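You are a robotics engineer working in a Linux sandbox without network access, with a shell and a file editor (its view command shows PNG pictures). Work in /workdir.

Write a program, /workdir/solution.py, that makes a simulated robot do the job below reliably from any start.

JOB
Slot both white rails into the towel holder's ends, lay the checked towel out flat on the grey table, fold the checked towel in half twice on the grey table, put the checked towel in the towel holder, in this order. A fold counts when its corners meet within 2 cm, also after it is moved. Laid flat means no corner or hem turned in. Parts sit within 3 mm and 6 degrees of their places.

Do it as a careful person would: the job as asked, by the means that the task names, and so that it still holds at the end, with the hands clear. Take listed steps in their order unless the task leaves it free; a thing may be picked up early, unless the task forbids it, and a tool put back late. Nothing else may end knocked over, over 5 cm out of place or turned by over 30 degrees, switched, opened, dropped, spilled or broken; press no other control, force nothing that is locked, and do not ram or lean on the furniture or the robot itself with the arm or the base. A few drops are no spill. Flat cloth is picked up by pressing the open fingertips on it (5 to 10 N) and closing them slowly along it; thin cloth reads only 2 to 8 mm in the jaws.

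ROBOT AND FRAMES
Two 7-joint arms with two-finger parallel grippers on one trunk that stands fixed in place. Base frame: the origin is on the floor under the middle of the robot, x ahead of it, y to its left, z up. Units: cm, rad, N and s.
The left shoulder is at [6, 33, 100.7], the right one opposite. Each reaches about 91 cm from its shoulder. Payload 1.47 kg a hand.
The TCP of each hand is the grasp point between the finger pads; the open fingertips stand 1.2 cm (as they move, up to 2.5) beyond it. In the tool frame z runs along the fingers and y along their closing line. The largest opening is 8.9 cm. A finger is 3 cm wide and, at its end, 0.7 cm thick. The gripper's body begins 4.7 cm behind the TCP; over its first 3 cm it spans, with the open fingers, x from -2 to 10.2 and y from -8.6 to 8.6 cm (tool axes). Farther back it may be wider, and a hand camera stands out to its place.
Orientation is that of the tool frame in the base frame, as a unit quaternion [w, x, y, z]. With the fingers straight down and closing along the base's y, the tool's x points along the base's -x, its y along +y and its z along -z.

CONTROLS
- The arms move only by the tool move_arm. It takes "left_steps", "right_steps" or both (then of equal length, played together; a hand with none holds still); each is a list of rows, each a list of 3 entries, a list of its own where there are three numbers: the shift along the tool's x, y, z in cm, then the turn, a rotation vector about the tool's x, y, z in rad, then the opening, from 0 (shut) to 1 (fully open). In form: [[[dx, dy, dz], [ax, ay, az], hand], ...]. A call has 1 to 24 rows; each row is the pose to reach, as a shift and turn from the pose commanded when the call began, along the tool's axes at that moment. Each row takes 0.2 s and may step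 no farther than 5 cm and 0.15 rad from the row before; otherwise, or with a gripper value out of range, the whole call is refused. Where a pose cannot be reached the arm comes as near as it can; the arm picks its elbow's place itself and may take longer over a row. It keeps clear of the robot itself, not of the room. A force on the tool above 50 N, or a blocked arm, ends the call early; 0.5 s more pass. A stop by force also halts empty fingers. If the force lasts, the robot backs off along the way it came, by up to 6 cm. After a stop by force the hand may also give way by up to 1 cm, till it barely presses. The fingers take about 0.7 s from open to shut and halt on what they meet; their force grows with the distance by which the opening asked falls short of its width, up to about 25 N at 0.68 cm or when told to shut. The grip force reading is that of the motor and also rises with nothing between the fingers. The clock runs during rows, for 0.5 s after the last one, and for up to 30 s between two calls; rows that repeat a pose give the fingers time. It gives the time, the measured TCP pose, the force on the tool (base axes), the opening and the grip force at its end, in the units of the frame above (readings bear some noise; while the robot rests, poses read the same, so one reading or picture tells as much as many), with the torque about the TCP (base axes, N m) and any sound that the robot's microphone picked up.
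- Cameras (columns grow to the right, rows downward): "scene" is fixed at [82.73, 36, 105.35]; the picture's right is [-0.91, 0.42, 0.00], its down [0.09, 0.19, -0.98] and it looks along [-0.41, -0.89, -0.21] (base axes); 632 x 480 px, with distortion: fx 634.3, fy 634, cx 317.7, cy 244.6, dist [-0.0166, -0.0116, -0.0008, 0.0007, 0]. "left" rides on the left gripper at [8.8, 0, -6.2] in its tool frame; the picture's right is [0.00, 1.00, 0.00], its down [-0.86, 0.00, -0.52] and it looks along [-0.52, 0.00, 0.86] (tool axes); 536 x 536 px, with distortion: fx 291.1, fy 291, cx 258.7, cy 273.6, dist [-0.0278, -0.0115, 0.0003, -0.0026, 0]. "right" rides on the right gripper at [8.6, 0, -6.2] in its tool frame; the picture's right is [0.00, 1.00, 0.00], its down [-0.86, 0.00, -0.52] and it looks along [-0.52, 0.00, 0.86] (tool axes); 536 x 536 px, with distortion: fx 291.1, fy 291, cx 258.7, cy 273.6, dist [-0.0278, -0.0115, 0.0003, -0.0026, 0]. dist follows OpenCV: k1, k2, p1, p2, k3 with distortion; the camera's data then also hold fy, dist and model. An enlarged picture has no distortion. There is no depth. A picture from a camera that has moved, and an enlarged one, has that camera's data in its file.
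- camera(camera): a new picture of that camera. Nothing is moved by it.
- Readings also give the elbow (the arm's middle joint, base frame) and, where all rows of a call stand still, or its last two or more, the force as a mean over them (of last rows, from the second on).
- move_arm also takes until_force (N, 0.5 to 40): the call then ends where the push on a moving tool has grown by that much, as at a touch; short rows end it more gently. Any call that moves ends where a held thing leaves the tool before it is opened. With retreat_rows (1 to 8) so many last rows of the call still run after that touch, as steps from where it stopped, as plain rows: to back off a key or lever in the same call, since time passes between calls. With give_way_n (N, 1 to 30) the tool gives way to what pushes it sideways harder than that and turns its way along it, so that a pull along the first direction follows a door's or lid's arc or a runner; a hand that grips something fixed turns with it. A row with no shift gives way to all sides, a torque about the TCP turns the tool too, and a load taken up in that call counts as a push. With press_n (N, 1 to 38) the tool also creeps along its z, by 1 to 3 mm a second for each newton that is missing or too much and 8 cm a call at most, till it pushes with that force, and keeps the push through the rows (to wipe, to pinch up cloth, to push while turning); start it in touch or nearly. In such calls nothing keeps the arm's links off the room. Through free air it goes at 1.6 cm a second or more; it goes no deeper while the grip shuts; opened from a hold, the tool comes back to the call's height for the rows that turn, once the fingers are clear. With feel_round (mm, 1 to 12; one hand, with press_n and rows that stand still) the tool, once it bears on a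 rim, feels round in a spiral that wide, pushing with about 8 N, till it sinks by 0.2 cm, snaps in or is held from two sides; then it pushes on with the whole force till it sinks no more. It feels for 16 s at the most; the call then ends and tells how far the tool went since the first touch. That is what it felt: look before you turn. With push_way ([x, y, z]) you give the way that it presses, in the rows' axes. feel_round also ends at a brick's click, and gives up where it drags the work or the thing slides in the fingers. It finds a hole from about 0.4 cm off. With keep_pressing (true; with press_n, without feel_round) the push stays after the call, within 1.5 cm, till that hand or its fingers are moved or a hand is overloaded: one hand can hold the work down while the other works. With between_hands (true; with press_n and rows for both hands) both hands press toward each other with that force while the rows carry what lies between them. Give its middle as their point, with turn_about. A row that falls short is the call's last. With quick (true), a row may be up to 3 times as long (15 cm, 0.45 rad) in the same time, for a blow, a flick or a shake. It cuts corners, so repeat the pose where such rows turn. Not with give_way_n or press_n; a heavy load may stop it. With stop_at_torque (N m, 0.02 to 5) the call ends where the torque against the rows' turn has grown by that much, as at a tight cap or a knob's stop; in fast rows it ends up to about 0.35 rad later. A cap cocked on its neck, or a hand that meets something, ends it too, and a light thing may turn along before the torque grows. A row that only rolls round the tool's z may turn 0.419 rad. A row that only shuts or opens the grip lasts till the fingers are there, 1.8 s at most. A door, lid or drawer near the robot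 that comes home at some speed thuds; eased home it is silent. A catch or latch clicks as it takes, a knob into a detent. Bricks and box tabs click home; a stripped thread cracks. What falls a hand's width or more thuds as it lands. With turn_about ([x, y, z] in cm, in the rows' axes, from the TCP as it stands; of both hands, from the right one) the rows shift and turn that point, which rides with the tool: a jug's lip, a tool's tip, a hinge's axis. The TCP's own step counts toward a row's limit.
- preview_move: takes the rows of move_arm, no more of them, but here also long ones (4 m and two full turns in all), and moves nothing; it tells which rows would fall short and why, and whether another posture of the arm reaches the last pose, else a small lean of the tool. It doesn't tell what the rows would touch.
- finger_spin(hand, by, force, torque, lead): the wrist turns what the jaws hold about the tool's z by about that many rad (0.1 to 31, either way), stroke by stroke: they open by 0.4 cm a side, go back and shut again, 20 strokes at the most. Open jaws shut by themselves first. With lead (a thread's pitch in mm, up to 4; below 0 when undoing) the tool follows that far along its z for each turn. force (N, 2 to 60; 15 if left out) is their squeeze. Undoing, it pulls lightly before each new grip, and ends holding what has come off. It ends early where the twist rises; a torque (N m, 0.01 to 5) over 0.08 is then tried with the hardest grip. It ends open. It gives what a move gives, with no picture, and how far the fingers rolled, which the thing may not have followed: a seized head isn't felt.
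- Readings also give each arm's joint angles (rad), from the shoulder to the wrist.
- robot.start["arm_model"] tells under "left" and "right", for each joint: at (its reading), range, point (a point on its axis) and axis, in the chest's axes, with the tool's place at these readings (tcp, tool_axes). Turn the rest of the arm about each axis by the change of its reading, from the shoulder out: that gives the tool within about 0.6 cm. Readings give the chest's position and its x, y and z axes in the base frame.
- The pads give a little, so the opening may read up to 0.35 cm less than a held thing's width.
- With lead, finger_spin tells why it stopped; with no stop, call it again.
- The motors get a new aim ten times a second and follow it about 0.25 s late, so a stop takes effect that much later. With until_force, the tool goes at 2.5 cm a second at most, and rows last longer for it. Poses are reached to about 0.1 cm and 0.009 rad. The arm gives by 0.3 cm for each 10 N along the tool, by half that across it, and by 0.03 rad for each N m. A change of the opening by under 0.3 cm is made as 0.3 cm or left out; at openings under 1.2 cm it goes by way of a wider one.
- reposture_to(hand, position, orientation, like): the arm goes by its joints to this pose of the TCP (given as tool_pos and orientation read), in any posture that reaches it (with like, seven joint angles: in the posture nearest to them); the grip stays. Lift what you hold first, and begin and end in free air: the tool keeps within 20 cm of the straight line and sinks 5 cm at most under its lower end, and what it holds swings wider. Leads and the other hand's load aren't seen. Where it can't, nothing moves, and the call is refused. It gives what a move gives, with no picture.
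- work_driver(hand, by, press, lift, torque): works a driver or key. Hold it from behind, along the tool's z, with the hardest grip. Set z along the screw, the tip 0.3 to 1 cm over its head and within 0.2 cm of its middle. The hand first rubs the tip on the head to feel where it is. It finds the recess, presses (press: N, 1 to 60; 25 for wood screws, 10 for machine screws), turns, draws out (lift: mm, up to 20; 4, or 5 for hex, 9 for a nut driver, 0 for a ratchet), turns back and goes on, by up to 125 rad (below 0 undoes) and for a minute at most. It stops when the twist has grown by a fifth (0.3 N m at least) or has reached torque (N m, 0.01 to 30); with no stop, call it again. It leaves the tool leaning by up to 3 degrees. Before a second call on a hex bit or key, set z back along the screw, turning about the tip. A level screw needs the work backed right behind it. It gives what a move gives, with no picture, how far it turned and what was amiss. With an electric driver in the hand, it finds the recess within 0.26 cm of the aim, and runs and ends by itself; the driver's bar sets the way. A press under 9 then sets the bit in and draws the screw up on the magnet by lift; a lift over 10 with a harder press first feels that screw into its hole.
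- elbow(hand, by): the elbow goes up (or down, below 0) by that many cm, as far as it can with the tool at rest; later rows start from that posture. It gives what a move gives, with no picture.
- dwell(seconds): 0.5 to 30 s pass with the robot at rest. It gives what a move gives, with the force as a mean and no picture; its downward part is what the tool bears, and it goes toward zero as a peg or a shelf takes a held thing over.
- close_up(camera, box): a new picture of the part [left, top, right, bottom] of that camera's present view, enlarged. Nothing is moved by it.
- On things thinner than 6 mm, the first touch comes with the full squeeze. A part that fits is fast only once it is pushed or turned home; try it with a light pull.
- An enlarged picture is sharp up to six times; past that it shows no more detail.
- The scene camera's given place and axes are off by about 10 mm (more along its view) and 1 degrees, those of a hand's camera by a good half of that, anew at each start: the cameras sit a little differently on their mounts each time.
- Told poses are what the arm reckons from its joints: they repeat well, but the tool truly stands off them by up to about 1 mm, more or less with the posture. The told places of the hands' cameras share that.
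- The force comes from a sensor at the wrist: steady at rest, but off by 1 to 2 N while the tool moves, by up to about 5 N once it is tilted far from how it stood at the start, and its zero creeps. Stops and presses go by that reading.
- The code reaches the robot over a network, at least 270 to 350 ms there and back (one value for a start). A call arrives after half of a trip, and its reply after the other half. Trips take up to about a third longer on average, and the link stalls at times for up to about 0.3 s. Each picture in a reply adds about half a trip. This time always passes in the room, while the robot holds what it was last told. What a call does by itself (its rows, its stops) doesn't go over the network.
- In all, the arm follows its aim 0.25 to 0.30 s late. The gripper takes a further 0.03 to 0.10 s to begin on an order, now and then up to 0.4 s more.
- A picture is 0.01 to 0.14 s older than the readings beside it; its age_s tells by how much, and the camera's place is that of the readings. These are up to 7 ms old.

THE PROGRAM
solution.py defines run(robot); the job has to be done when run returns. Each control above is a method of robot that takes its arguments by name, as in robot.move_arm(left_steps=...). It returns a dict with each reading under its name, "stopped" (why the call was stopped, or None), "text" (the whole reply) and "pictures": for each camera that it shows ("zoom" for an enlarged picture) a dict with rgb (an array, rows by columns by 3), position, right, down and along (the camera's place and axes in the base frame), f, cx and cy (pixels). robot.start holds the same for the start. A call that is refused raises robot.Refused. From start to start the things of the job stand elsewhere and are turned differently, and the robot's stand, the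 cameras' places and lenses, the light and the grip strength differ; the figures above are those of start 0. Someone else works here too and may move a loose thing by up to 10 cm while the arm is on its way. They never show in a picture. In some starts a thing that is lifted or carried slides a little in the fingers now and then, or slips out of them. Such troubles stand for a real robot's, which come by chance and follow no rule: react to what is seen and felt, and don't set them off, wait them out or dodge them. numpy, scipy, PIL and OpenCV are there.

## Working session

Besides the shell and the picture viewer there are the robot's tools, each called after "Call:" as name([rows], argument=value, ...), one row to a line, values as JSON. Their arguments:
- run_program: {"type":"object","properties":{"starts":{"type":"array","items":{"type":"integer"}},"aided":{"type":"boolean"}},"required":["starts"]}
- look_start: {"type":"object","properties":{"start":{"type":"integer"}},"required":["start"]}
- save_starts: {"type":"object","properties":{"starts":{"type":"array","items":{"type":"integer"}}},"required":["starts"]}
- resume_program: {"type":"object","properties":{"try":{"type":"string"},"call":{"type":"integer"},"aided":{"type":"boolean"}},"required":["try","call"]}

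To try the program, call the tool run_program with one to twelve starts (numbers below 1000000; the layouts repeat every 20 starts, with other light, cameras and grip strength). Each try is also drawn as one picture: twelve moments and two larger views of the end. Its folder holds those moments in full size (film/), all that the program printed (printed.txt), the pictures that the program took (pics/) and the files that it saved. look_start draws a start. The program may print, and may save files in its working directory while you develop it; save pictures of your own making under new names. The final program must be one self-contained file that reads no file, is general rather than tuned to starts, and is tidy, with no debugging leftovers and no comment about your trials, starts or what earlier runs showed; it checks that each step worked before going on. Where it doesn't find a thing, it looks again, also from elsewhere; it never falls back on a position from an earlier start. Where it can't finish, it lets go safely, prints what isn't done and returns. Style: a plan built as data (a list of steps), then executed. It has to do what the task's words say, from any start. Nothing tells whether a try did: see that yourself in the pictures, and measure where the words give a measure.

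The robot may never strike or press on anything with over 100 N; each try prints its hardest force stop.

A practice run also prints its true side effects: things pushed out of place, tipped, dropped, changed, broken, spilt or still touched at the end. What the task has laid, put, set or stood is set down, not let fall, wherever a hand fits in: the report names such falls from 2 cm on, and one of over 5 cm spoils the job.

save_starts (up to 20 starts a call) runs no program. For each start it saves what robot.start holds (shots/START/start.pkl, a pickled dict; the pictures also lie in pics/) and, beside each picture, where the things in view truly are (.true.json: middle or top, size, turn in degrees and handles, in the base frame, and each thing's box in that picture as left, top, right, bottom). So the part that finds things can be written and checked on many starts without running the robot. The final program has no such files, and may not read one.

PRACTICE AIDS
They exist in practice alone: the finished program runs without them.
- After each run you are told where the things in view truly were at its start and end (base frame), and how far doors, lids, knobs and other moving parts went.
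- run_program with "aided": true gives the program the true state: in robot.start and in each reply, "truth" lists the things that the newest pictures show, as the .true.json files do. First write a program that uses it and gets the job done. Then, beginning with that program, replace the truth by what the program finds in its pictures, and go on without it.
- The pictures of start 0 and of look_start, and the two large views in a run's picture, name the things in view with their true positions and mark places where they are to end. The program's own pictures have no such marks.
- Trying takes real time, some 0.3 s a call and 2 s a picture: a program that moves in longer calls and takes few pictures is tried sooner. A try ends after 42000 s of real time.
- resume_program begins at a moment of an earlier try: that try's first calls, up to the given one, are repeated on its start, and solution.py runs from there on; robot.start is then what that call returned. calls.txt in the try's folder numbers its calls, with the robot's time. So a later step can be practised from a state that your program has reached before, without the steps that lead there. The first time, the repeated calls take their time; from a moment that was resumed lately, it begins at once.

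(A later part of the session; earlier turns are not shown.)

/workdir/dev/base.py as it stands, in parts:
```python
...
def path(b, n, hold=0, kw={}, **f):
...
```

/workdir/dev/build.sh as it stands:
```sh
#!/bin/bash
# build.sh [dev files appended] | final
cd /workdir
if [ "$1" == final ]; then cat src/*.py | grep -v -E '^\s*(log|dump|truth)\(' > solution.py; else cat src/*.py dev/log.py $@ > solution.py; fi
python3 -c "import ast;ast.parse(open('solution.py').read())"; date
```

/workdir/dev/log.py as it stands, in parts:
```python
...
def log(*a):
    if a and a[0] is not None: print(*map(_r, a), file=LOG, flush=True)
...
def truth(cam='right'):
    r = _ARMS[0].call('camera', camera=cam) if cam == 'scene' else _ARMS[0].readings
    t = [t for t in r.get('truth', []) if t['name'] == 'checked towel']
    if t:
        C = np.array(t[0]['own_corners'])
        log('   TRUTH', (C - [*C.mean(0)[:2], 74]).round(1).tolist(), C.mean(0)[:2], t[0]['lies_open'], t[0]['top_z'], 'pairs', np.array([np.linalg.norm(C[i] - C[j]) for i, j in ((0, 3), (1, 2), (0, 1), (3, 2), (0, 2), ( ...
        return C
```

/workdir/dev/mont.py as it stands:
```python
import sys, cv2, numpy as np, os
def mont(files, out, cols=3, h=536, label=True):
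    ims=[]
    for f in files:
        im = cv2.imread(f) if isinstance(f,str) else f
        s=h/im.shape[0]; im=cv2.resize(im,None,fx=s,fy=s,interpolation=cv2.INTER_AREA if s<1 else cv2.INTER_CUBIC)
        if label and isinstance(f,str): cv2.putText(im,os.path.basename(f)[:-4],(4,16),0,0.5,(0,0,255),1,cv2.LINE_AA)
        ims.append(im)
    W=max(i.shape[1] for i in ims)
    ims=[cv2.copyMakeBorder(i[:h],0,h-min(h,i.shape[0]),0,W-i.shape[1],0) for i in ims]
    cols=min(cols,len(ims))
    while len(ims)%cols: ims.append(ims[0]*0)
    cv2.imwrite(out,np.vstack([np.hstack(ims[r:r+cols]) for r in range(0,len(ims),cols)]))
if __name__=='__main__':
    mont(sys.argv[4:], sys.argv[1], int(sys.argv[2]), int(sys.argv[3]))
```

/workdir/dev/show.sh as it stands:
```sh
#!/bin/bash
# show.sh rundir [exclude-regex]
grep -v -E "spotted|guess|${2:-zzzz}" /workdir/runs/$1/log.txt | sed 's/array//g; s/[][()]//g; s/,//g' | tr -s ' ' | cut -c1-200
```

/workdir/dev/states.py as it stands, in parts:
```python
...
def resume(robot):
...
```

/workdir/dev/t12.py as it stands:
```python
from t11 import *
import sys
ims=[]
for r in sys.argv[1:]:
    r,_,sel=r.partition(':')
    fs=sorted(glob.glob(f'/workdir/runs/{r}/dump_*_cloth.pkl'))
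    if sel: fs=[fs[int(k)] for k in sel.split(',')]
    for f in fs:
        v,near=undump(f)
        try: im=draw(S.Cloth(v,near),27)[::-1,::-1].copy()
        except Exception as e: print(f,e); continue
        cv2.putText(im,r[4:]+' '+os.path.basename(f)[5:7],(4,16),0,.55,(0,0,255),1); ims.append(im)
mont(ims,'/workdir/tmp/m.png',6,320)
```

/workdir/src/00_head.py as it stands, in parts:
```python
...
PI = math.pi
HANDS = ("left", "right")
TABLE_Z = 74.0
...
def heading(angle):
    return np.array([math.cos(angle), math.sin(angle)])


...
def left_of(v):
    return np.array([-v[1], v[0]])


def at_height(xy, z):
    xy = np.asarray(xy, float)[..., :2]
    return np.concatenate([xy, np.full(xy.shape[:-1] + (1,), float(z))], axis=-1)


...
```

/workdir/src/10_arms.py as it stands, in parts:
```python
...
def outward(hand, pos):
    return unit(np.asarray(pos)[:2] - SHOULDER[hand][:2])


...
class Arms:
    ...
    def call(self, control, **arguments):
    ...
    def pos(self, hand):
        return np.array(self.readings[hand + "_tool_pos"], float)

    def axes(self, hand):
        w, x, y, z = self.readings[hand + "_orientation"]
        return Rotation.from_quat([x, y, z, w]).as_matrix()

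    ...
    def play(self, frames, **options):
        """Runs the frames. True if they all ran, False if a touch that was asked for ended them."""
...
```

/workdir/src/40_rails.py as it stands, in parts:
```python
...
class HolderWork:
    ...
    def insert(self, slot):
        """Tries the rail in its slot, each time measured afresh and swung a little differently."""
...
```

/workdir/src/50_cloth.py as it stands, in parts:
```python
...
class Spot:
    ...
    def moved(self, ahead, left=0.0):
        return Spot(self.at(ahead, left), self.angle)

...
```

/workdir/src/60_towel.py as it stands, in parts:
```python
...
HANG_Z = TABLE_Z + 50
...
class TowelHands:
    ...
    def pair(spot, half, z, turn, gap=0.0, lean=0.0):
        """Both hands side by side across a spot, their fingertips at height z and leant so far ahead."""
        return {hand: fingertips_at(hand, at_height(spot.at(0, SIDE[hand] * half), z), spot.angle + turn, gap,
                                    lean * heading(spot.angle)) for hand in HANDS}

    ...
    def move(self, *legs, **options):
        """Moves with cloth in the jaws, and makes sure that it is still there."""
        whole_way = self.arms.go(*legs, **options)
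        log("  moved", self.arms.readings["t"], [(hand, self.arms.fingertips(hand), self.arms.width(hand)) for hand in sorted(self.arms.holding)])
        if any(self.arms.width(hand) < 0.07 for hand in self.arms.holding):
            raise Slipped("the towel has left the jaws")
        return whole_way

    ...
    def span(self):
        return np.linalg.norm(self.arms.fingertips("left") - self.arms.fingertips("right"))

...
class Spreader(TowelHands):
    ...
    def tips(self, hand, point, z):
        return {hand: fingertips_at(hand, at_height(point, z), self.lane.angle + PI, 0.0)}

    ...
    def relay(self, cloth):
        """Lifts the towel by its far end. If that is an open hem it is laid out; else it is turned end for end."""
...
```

View /workdir/tmp/m.png

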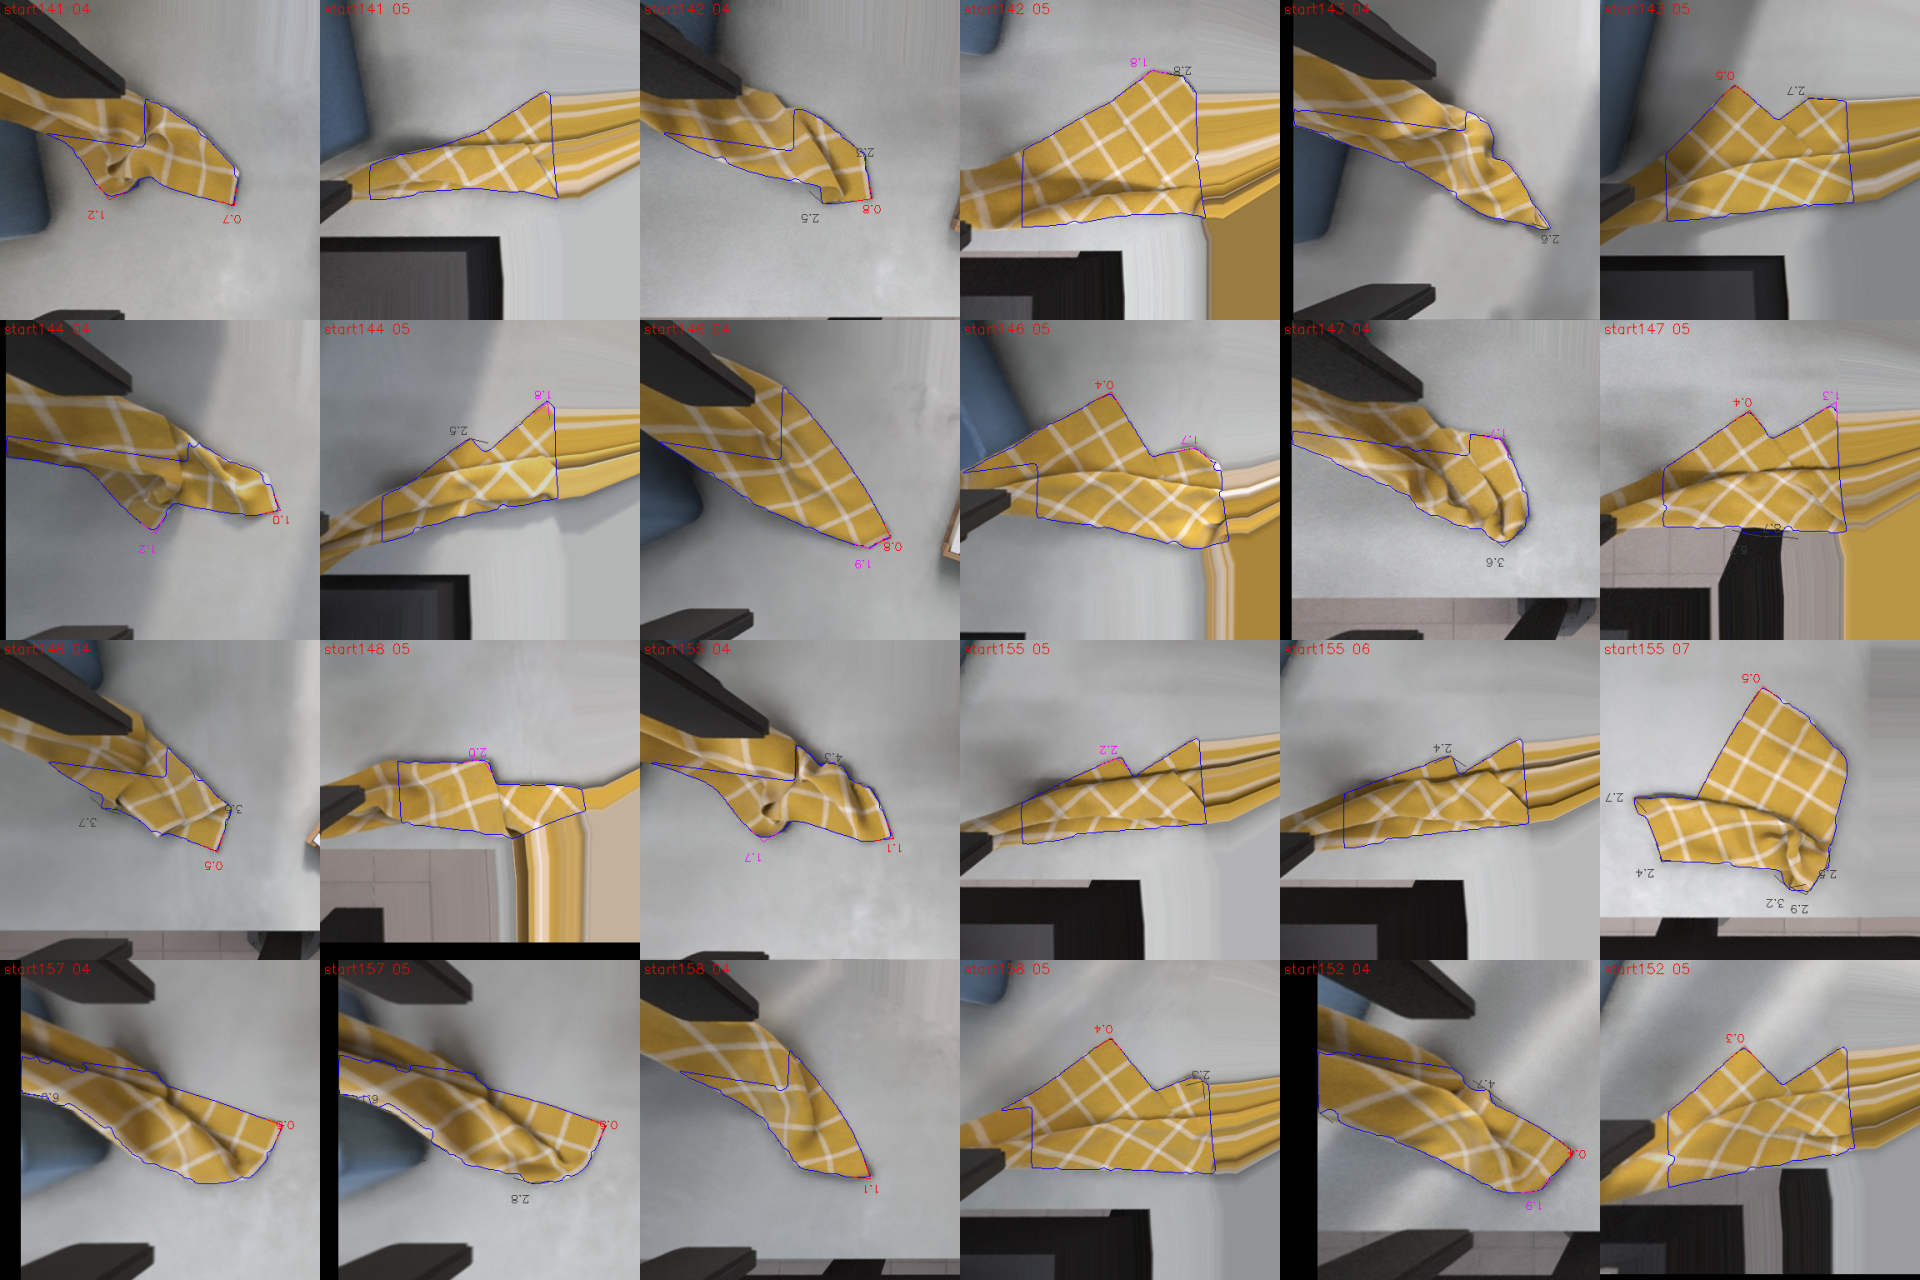

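```bash
cd /workdir/dev && python3 t12.py 053_start143:3,4,5,6,7,8,9,10,11,12 053_start157:4,5,6,7,8,9,10,11,12,13,14,15 ; cp ../tmp/m.png ../tmp/m1.png; cd ..; ls runs/053_start143/pics | grep scene.png | tr '\n' ' '; python3 dev/mont.py tmp/m2.png 6 240 $(ls runs/053_start143/pics/*scene.png | tail -n +2)
```

```text
/workdir/runs/053_start143/dump_10_cloth.pkl the towel is not in sight
000_scene.png 089_scene.png 091_scene.png 119_scene.png 121_scene.png 123_scene.png 154_scene.png 156_scene.png 178_scene.png 180_scene.png 202_scene.png 204_scene.png 236_scene.png 238_scene.png 
```

View /workdir/tmp/m1.png

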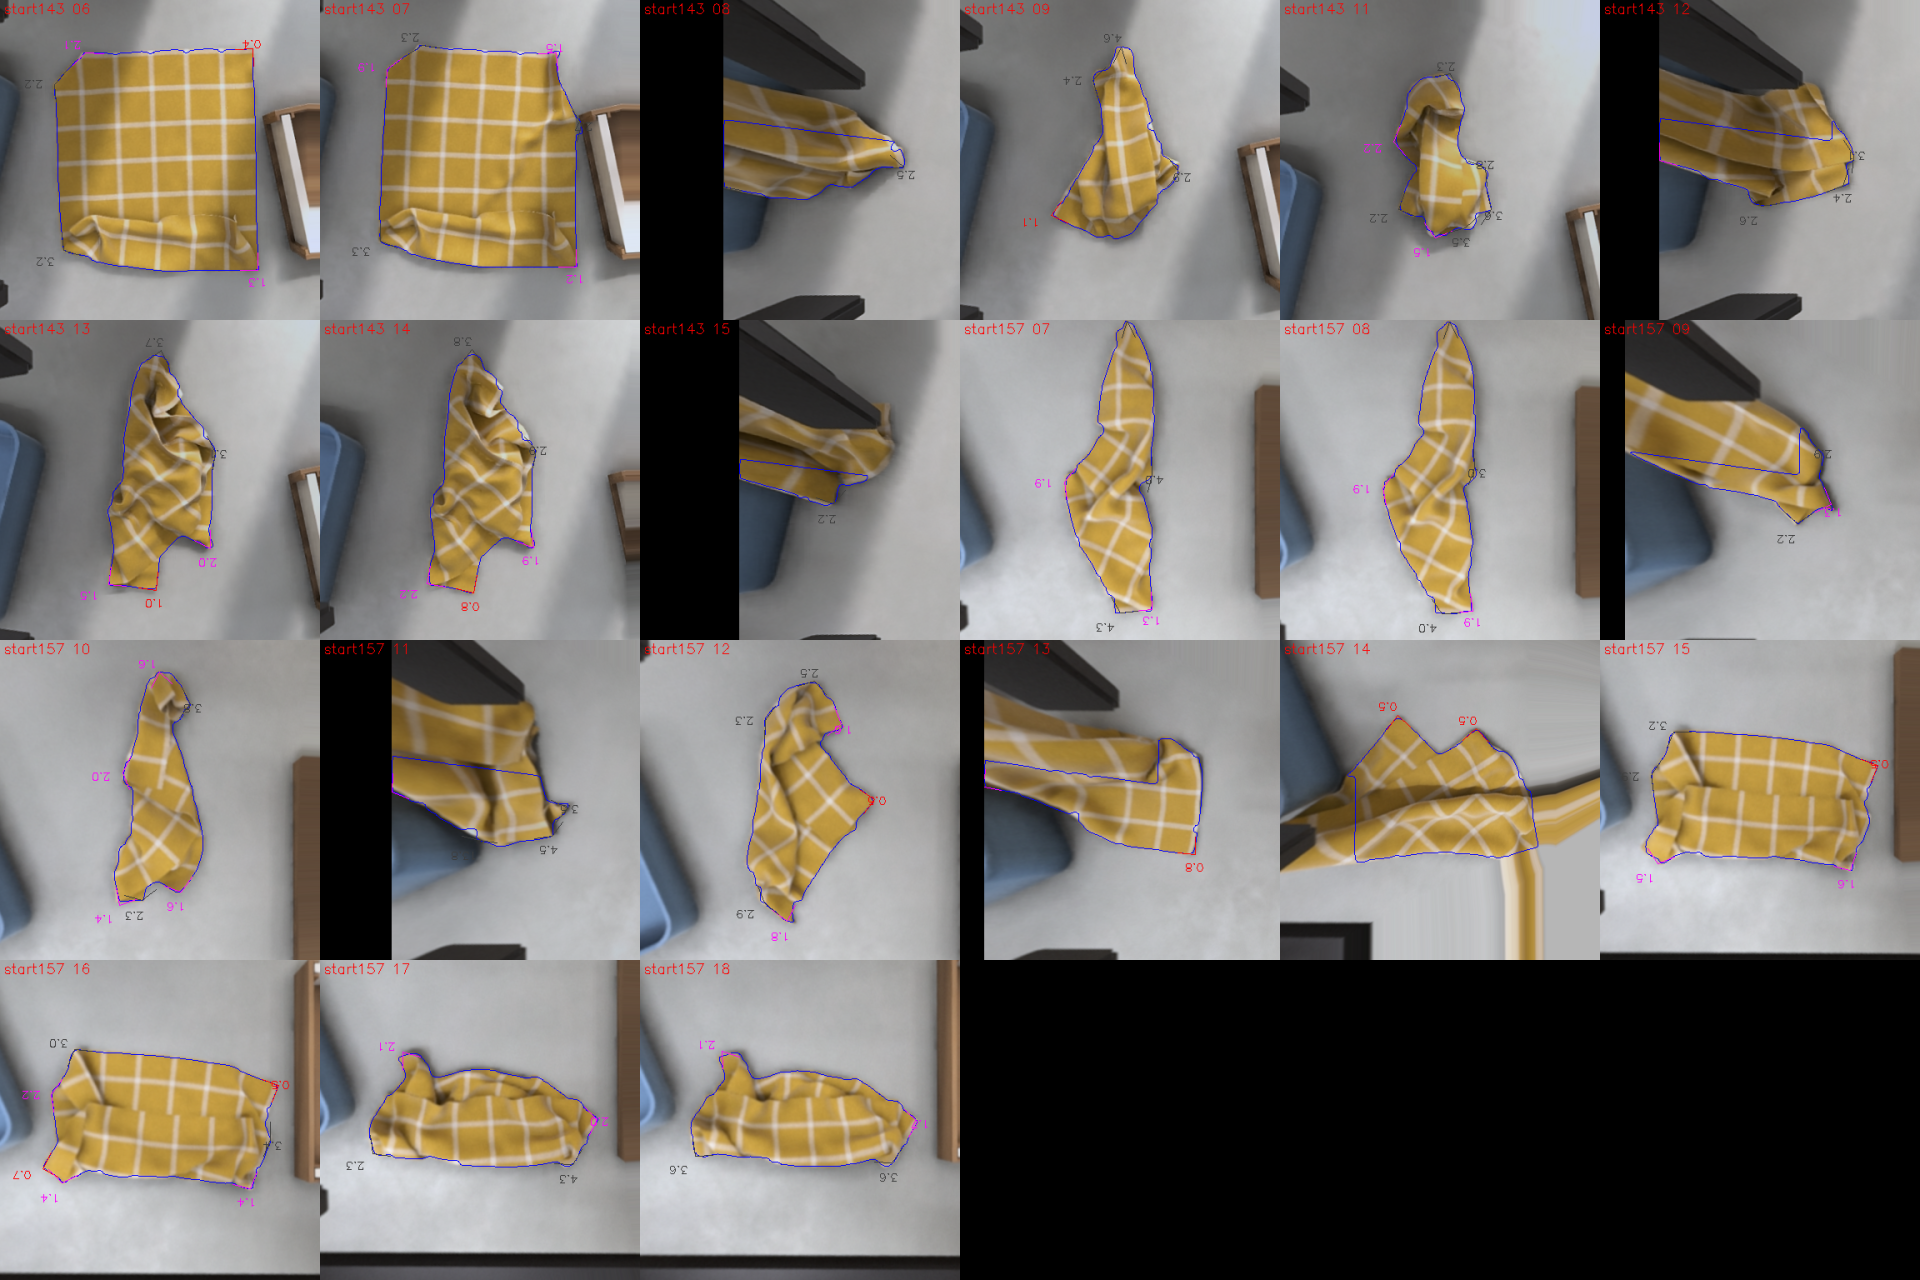

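View /workdir/tmp/m2.png

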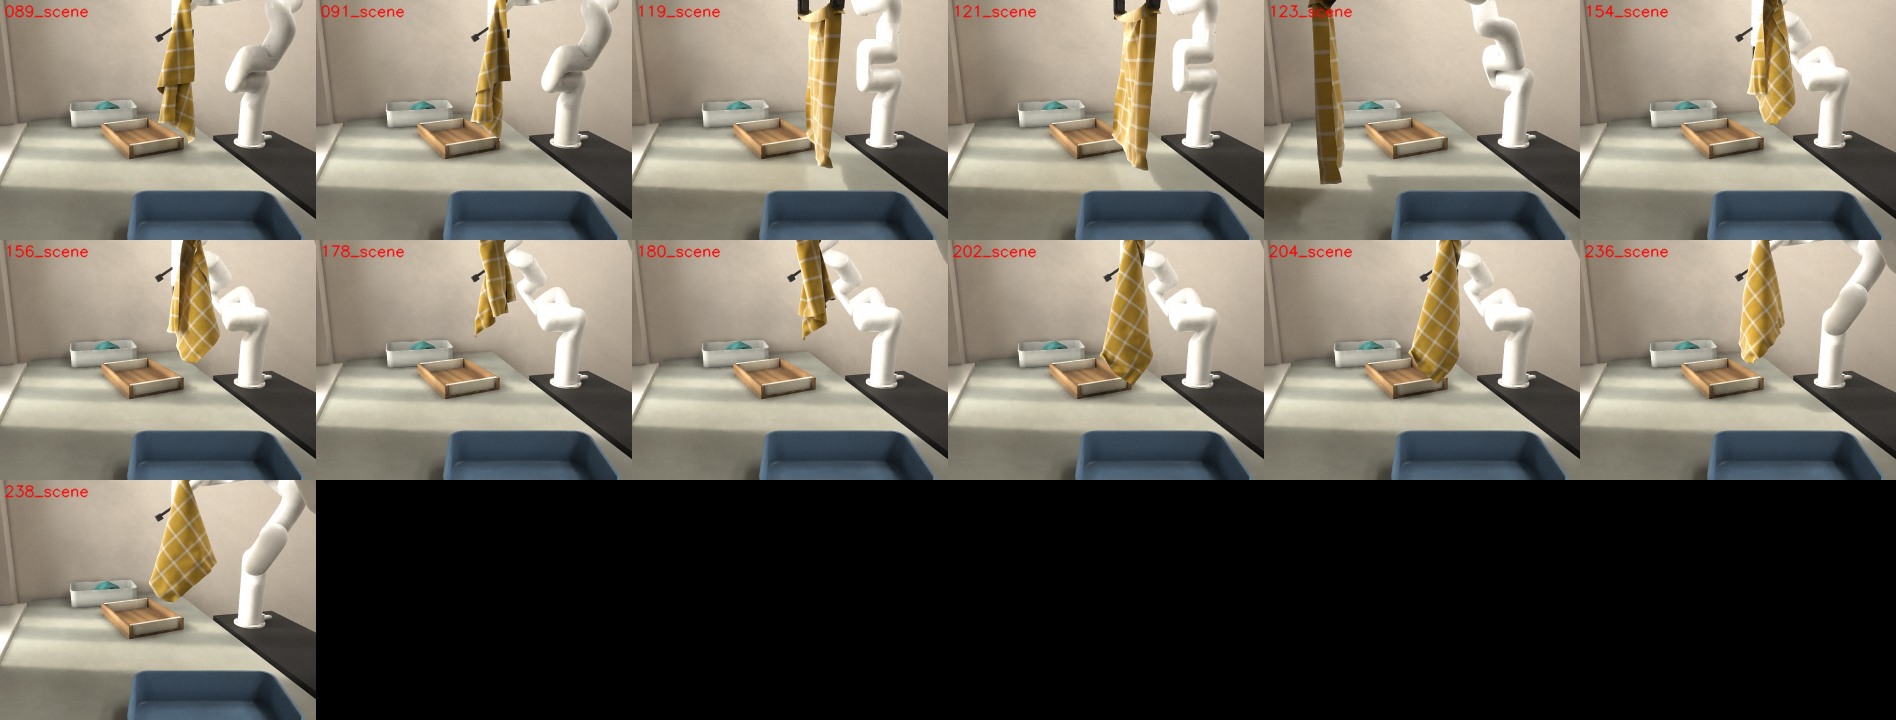

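```bash
cd /workdir
python3 - <<'E'
import glob,cv2,numpy as np,sys
sys.path.insert(0,'dev')
from mont import mont
ims=[]
for s in (141,142,158):
    fs=sorted(glob.glob(f'runs/053_start{s}/pics/*scene.png'))[-7:]
    for f in [fs[2],fs[4],fs[5],fs[6]]:
        im=cv2.imread(f); hsv=cv2.cvtColor(im,cv2.COLOR_BGR2HSV); m=(hsv[...,0]>15)&(hsv[...,0]<32)&(hsv[...,1]>140)
        ys,xs=np.nonzero(m)
        if len(xs)<20: continue
        x,y=int(np.median(xs)),int(np.median(ys)); h=130
        c=cv2.copyMakeBorder(im,h,h,h,h,0)[y:y+2*h,x:x+2*h]; c=cv2.resize(c,None,fx=1.6,fy=1.6); cv2.putText(c,f'{s} {f[-13:-10]}',(4,16),0,.55,(0,0,255),1); ims.append(c)
mont(ims,'tmp/m.png',4,416)
E
grep -n -E "shake|quick" runs/053_start143/calls.txt | head; sed -n 88,100p runs/053_start143/calls.txt | cut -c1-150; cat dev/mkstate.py
```

```text
88 247.2 s move_arm
89 250.8 s move_arm
90 253.8 s move_arm
91 255.9 s move_arm
92 257.1 s move_arm
93 257.5 s camera
94 262.1 s move_arm
95 262.4 s camera
96 266.7 s move_arm
97 267.1 s camera
98 273.1 s move_arm
99 275.4 s move_arm
100 277.6 s move_arm
"""mkstate.py RUN:t ... -> dev/states.py (states of earlier tries, keyed by time, for resume_program)"""
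import sys, pickle, zlib, base64, numpy as np
def slim(o):
    if isinstance(o, dict):
        if o.get('_class') == 'Chart': return {k: v for k, v in o.items() if k != 'points'}
        return {k: slim(v) for k, v in o.items()}
    if isinstance(o, list): return [slim(v) for v in o]
    if isinstance(o, np.ndarray) and o.size > 1000: return o.round(1).astype(np.float16)
    return o
out = {}
for a in sys.argv[1:]:
    run, t = a.split(':')
    out[float(t)] = (run, base64.b64encode(zlib.compress(pickle.dumps(slim(pickle.load(open(f'/workdir/runs/{run}/state_{float(t):06.1f}.pkl', 'rb')))), 9)).decode())
open('/workdir/dev/states.py', 'w').write('STATES = ' + repr(out) + '''
def resume(robot):
    import zlib, base64
    arms = Arms(robot); plan = make_plan(arms)
    run, blob = STATES[min(STATES, key=lambda t: abs(t - robot.start['t']))]
    restore(pickle.loads(zlib.decompress(base64.b64decode(blob))))
    table = _ARMS[3].table
    if table is not None:
        c = table.chart; c.points = c.origin + c.cell * np.moveaxis(np.indices((c.size, c.size)), 0, -1)
        table._to_anything, table._to_tall = table._to_anything.astype(float), table._to_tall.astype(float)
    return (int(run.split('start')[1]), plan, *_ARMS)
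def own():
    return np.array([t for t in _ARMS[0].call('camera', camera='scene')['truth'] if t['name'] == 'checked towel'][0]['own_corners'])
''')
```

View /workdir/tmp/m.png

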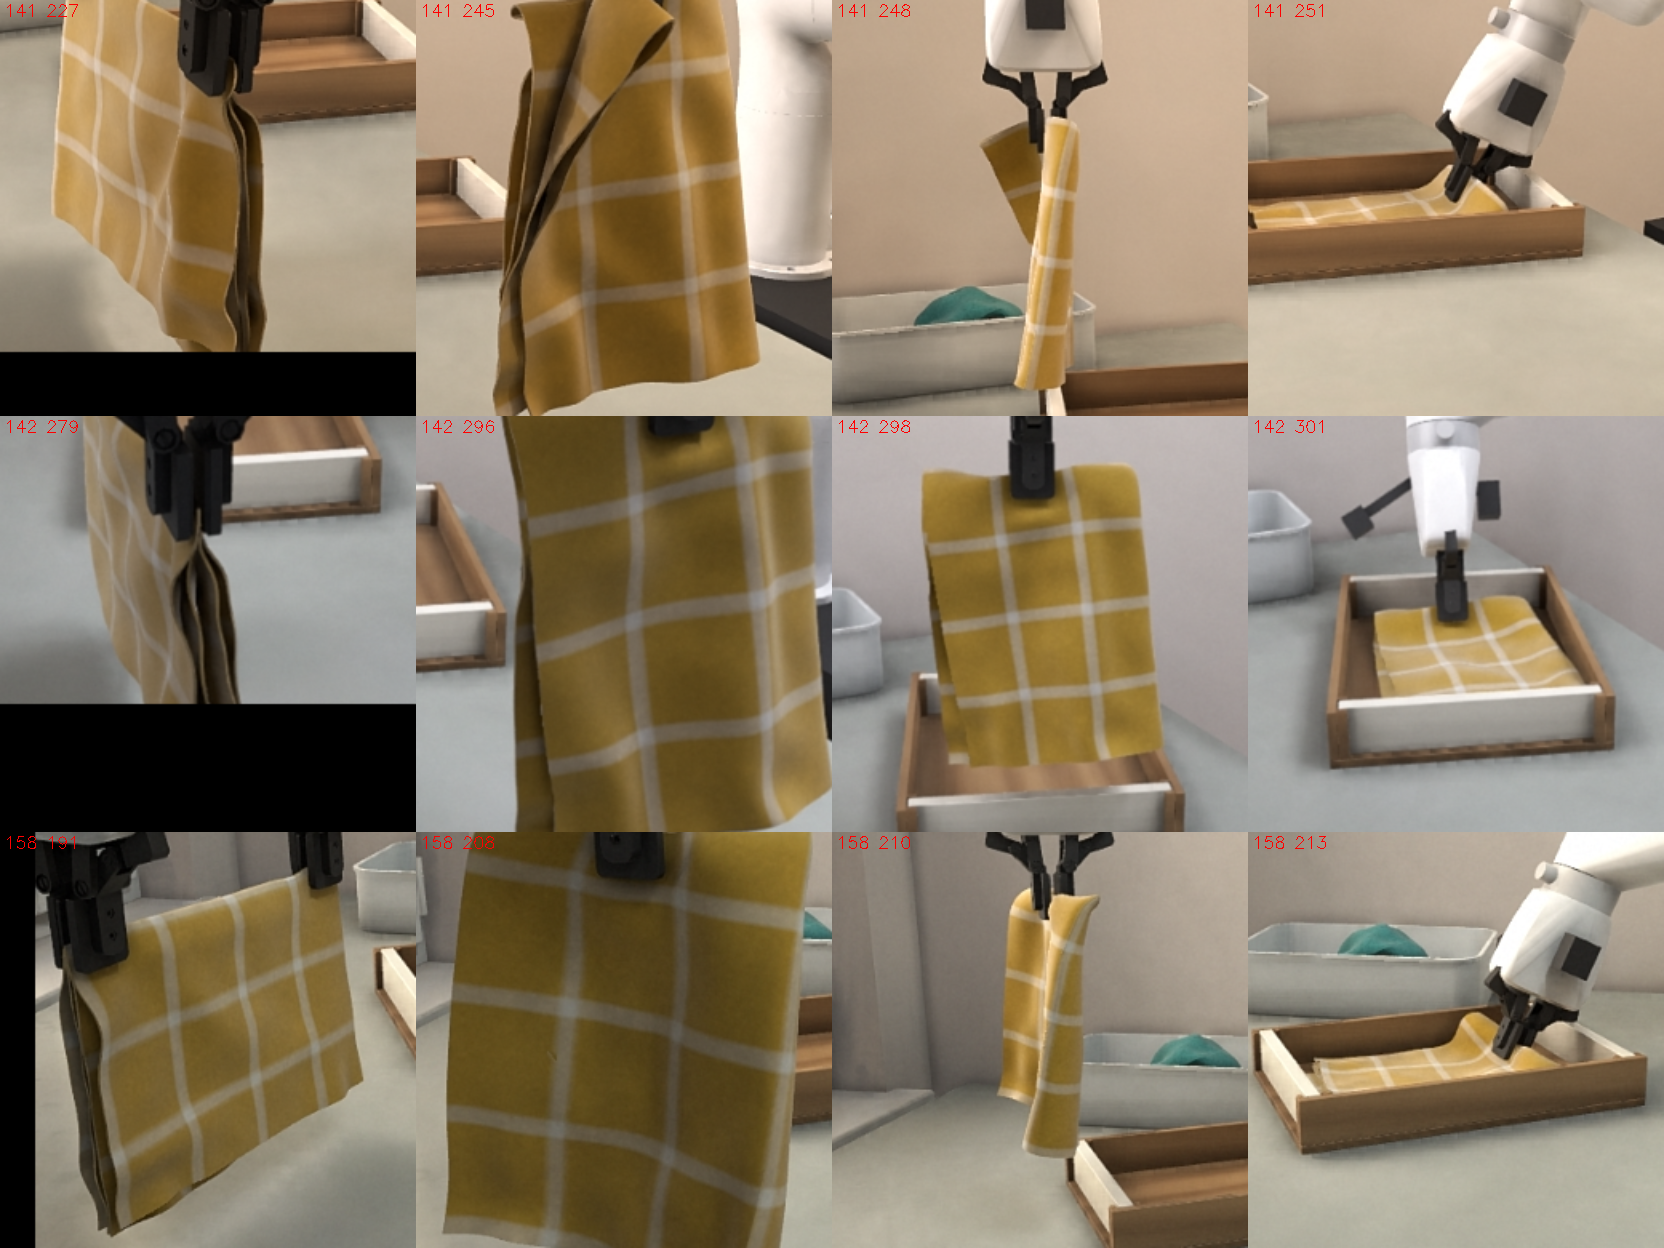

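```bash
cd /workdir && python3 - <<'E'
s=open('dev/mkstate.py').read()
s=s.replace("table._to_anything, table._to_tall = table._to_anything.astype(float), table._to_tall.astype(float)","table._to = {k: v.astype(float) for k, v in table._to.items()}")
open('dev/mkstate.py','w').write(s)
E
ls runs/053_start143/state*; python3 dev/mkstate.py 053_start143:218.2
cat > dev/k2.py <<'E'
def swing(arms, way, amp, rows, cycles, up=0.0):
    start = {hand: (arms.pos(hand), arms.axes(hand)) for hand in arms.holding}
    n = rows * cycles
    xs = [amp * math.sin(2 * PI * (k + 1) / rows) for k in range(n)]
    zs = [up * (1 - math.cos(4 * PI * (k + 1) / rows)) / 2 for k in range(n)]
    t = arms.readings['t']
    arms.play([{hand: (pos + at_height(x * way, z), axes, 0.0) for hand, (pos, axes) in start.items()} for x, z in zip(xs, zs)], quick=True)
    log('swing', amp, rows, cycles, arms.readings['t'] - t)
    for _ in range(3): truth('scene')
    arms.call('dwell', seconds=2.0); truth('scene')
def run(robot):
    s, plan, arms, eye, work, spreader, folder = resume(robot)
    arms.holding = set(HANDS); arms.gap = dict.fromkeys(HANDS, 0.0)
    lane = spreader.lane; half = spreader.span() / 2
    spreader.move(spreader.pair(lane.moved(0), half, HANG_Z, PI), rest=3)
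    truth('scene')
    way = heading(lane.angle)
    swing(arms, way, 12, 6, 3)
    swing(arms, way, 12, 5, 4)
    swing(arms, way, 14, 4, 5)
E
bash dev/build.sh dev/states.py dev/k2.py
```

```text
runs/053_start143/state_0000.0.pkl
runs/053_start143/state_0005.6.pkl
runs/053_start143/state_0030.9.pkl
runs/053_start143/state_0037.0.pkl
runs/053_start143/state_0081.1.pkl
runs/053_start143/state_0125.0.pkl
runs/053_start143/state_0135.1.pkl
runs/053_start143/state_0183.2.pkl
runs/053_start143/state_0218.2.pkl
runs/053_start143/state_0279.1.pkl
runs/053_start143/state_0319.7.pkl
runs/053_start143/state_0385.5.pkl
runs/053_start143/state_0454.5.pkl
runs/053_start143/state_0524.5.pkl
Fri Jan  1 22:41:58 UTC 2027
```

Call:
resume_program(try="053_start143", call=92, aided=true)

```text
start 143: the program crashed; ended at 261 s after 3 calls; force stops 0; side effects: glass towel is still touched; picture: runs/054_start143/film.png
truly, at the start (base frame, cm): towel holder middle [49.5, -47.7, 76.5], turned 12.0 degrees; white rail middle [46.0, -48.4, 76.9], turned 102.0 degrees; white rail middle [53.0, -46.9, 76.9], turned 102.0 degrees; checked towel middle [46.0, -10.1, 76.3], its own corners [[36.2, -11.8, 74.1], [42.9, -19.6, 74.9], [59.2, -1.7, 74.1], [40.2, -13.6, 78.7]], 18% lying open; grey table top [58.5, -23.0, 74.0], turned 90.0 degrees; towel holder top [49.5, -47.7, 74.8], turned 12.0 degrees; laundry tub middle [49.3, 24.9, 78.2], turned -104.0 degrees
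truly, at the end (base frame, cm): towel holder middle [49.5, -47.5, 76.5], turned 12.0 degrees; white rail middle [52.7, -62.8, 76.9], turned -168.0 degrees; white rail middle [46.2, -32.3, 76.9], turned -168.0 degrees; checked towel middle [53.0, -11.0, 104.8], its own corners [[51.9, -27.7, 82.1], [53.5, 3.8, 82.7], [50.8, 2.4, 122.7], [55.4, -22.4, 122.4]], 9% lying open; grey table top [58.5, -23.0, 74.0], turned 90.0 degrees; towel holder top [49.5, -47.5, 74.8], turned 12.0 degrees
Traceback (most recent call last):
  File "solution.py", line 1886, in run
    swing(arms, way, 12, 6, 3)
    ~~~~~^^^^^^^^^^^^^^^^^^^^^
  File "solution.py", line 1875, in swing
    arms.play([{hand: (pos + at_height(x * way, z), axes, 0.0) for hand, (pos, axes) in start.items()} for x, z in zip(xs, zs)], quick=True)
    ~~~~~~~~~^^^^^^^^^^^^^^^^^^^^^^^^^^^^^^^^^^^^^^^^^^^^^^^^^^^^^^^^^^^^^^^^^^^^^^^^^^^^^^^^^^^^^^^^^^^^^^^^^^^^^^^^^^^^^^^^^^^^^^^^^^^^^^^
  File "solution.py", line 268, in play
    raise OutOfReach(next(line for line in reply["text"].splitlines() if "out of reach" in line))
<run_path>.OutOfReach: left hand out of reach, approached as far as the arm can: row 1 (row 1: the arm is stretched; short by 8.1 cm and 0.0 rad)
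```

```bash
cd /workdir; bash dev/show.sh 053_start143 "^spot" | awk '/lay it down by a hem/{p=1} /TROUBLE/{p=0} p' | cut -c1-170; bash dev/show.sh 053_start143 | grep "^spot" | head -1; bash dev/show.sh 053_start147 "^spot" | awk '/lay it down by a hem/{p=1} /far end/{exit} p' | grep -E "TRUTH" | cut -c1-170
```

```text
STEP lay it down by a hem 218.2
 TRUTH -5.8 -15.5 4.0 5.0 -10.6 0.1 -9.6 20.6 9.8 10.5 5.5 0.1 37.15 -6. 0.4 86.5 pairs 26.8 35.8 12.4 26.9 36.8 17. 
next corner 47.49 -0.37 0.49 45.11 -12.82 2.74 47.35 -1.39
pinch 'right' 44.31 0.81 74.14 0.29 7.8 0. 0.
 moved 250.8 'left' 45.34 -0.43 95.99 0.23 'right' 46.64 -21.46 95.74 0.29
 moved 253.8 'left' 42.29 -0.53 124.09 0.23 'right' 43.81 -21.43 124.05 0.29
 moved 255.9 'left' 42.12 0.95 124.02 0.29 'right' 43.91 -23.11 123.94 0.32
taut 24.13 -0.3 -3. -0.2 0. 2.6 0.1
 moved 257.1 'left' 42.23 0.55 124.12 0.23 'right' 43.79 -22.78 124.03 0.29
 TRUTH -1.7 -16.8 8.4 -0.0 14.2 8.3 -1.6 13.7 49.0 3.4 -11.1 48.4 42.02 -12. 0.09 125.7 pairs 40.7 40.7 31. 25.3 50.8 47.5
 TRUTH 1.1 -17.1 8.2 -0.6 14.8 8.0 -2.8 13.6 48.9 2.4 -11.3 48.4 43.15 -11.9 0.08 125.7 pairs 40.6 41. 31.9 25.4 51.1 48.2
 moved 266.7 'left' 76.1 2.84 125.01 0.23 'right' 77.75 -20.17 124.97 0.29
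 TRUTH -1.0 -13.0 6.6 -1.5 15.3 10.8 -1.0 10.9 48.8 3.5 -13.1 50.7 76.55 -7.28 0.11 127.2 pairs 44.3 38.3 28.6 24.5 48.5 49.2
 moved 275.4 'left' 37.19 0.09 75.94 0.23 'right' 38.9 -22.99 76.01 0.29
STEP lay the towel flat 279.1
cloth 49.74 -11.16 1196.85 0.4 1.3 2.1 2.2
 TRUTH 15.8 -15.6 0.9 10.4 13.6 0.1 -14.3 15.0 0.8 -11.9 -12.8 0.3 52.5 -11.15 0.75 77.8 pairs 27.8 24.7 29.7 27.9 42.9 34.6
flat? 33.66 33.34 38.46 32.93 2.52 0.78 66.78 5.98 33.12 5.49 30.3 -27.73 68.75 -26.9 
far end False 32.34 64.01 5.16 2.0 68.4 -26.88 0.43
pinch 'left' 61.99 1.18 74.19 0.56 7.2 0.01 -0.01 'right' 65.6 -23.5 74.19 0.56 8.5 -0. 0.01
spot 51. -10.57 4.0 28.42 1.58 2.0 73. 69.
 TRUTH -11.9 -15.4 0.4 10.2 -10.7 0.1 -7.5 22.9 9.9 9.2 3.1 0.3 43.8 -9.43 0.39 86.5 pairs 28.1 39.2 22.6 27.6 39.7 13.8
 TRUTH -6.1 -14.8 9.1 2.4 14.1 7.6 0.4 13.7 48.8 3.5 -12.9 48.4 48.15 -11.07 0.09 125.6 pairs 40.5 41.3 30.2 26.8 49.3 48.9
 TRUTH -0.5 -16.9 8.8 0.0 15.1 7.6 -1.2 14.2 48.8 1.8 -12.4 48.5 49.75 -11.6 0.1 125.6 pairs 40. 41.2 32. 26.8 50.7 49.3
 TRUTH -5.4 -13.8 7.5 2.9 17.0 10.0 -0.1 11.5 48.8 2.6 -14.7 50.7 76.6 -9.2 0.11 127.2 pairs 43.9 39.3 32. 26.4 48.7 51.6
 TRUTH 7.9 -12.5 0.1 12.4 13.7 0.1 -9.8 14.3 0.3 -10.7 -15.5 0.2 56.05 -9.3 0.65 77.9 pairs 18.8 22.2 26.6 29.8 32.1 37.2
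```

```bash
cd /workdir
sed -n 52,66p runs/053_start141/calls.txt; python3 dev/mkstate.py 053_start141:142.5
cat > dev/k2.py <<'E'
def swing(arms, way, amp, rows, cycles):
    start = {hand: (arms.pos(hand), arms.axes(hand)) for hand in arms.holding}
    xs = [amp * math.sin(2 * PI * (k + 1) / rows) for k in range(rows * cycles)]
    t = arms.readings['t']
    arms.play([{hand: (pos + at_height(x * way, 0), axes, 0.0) for hand, (pos, axes) in start.items()} for x in xs], quick=True)
    log('swing', amp, rows, cycles, arms.readings['t'] - t)
    for _ in range(2): truth('scene')
    arms.call('dwell', seconds=2.0); truth('scene')
def run(robot):
    s, plan, arms, eye, work, spreader, folder = resume(robot)
    arms.holding = {'left'}; arms.gap['left'] = 0.0
    truth('scene')
    p = np.array([48.0, -14.0])
    spreader.move(spreader.tips('left', p, TABLE_Z + 57), step=3, rest=5)
    truth('scene')
    way = left_of(outward('left', p))
    swing(arms, way, 12, 6, 3)
    swing(arms, way, 12, 5, 4)
    swing(arms, way, 14, 4, 5)
E
bash dev/build.sh dev/states.py dev/k2.py; bash dev/show.sh 053_start141 "^spot" | awk '/hang the towel/{p=1} /stretch/{exit} p'
```

```text
52 129.3 s move_arm
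53 131.4 s move_arm
54 133.7 s move_arm
55 134.0 s camera
56 139.8 s move_arm
57 140.1 s camera
58 142.5 s move_arm
59 142.9 s camera
60 145.2 s move_arm
61 147.2 s move_arm
62 147.5 s camera
63 151.1 s move_arm
64 155.3 s move_arm
65 157.8 s move_arm
66 161.1 s move_arm
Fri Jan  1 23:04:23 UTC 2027
STEP hang the towel by a corner 142.5
cloth 47.29 -20.39 293.04 0.8 1.8 1.8 1.9
pinch 'left' 56.52 -14.45 74.2 0.24 6.7 0. -0.01
 moved 166.6 'left' 34.21 -32.23 129.76 0.24
 TRUTH -1.6 0.8 6.6 -0.7 -2.5 14.1 -1.5 -3.7 53.7 3.9 5.5 30.7 34.52 -29.27 0.09 131.1 pairs 25.2 39.6 8.2 25.4 47.3 19. 
 TRUTH 3.9 -5.1 4.3 -5.2 -1.1 14.5 -1.9 1.4 53.8 3.2 4.7 29.3 34.9 -34.53 0.09 131.2 pairs 26.9 39.5 14.2 25.2 50.3 18. 
 moved 178.1 'left' 51.71 2.82 101.96 0.24
tail 38.87 -25.21 0.67 30.81
 TRUTH -7.6 -17.6 1.0 -5.9 -0.1 3.1 3.7 11.6 26.9 9.9 6.0 0.3 46.23 -7.53 0.24 103.6 pairs 29.4 28.2 17.7 27.9 40.6 17.2
```

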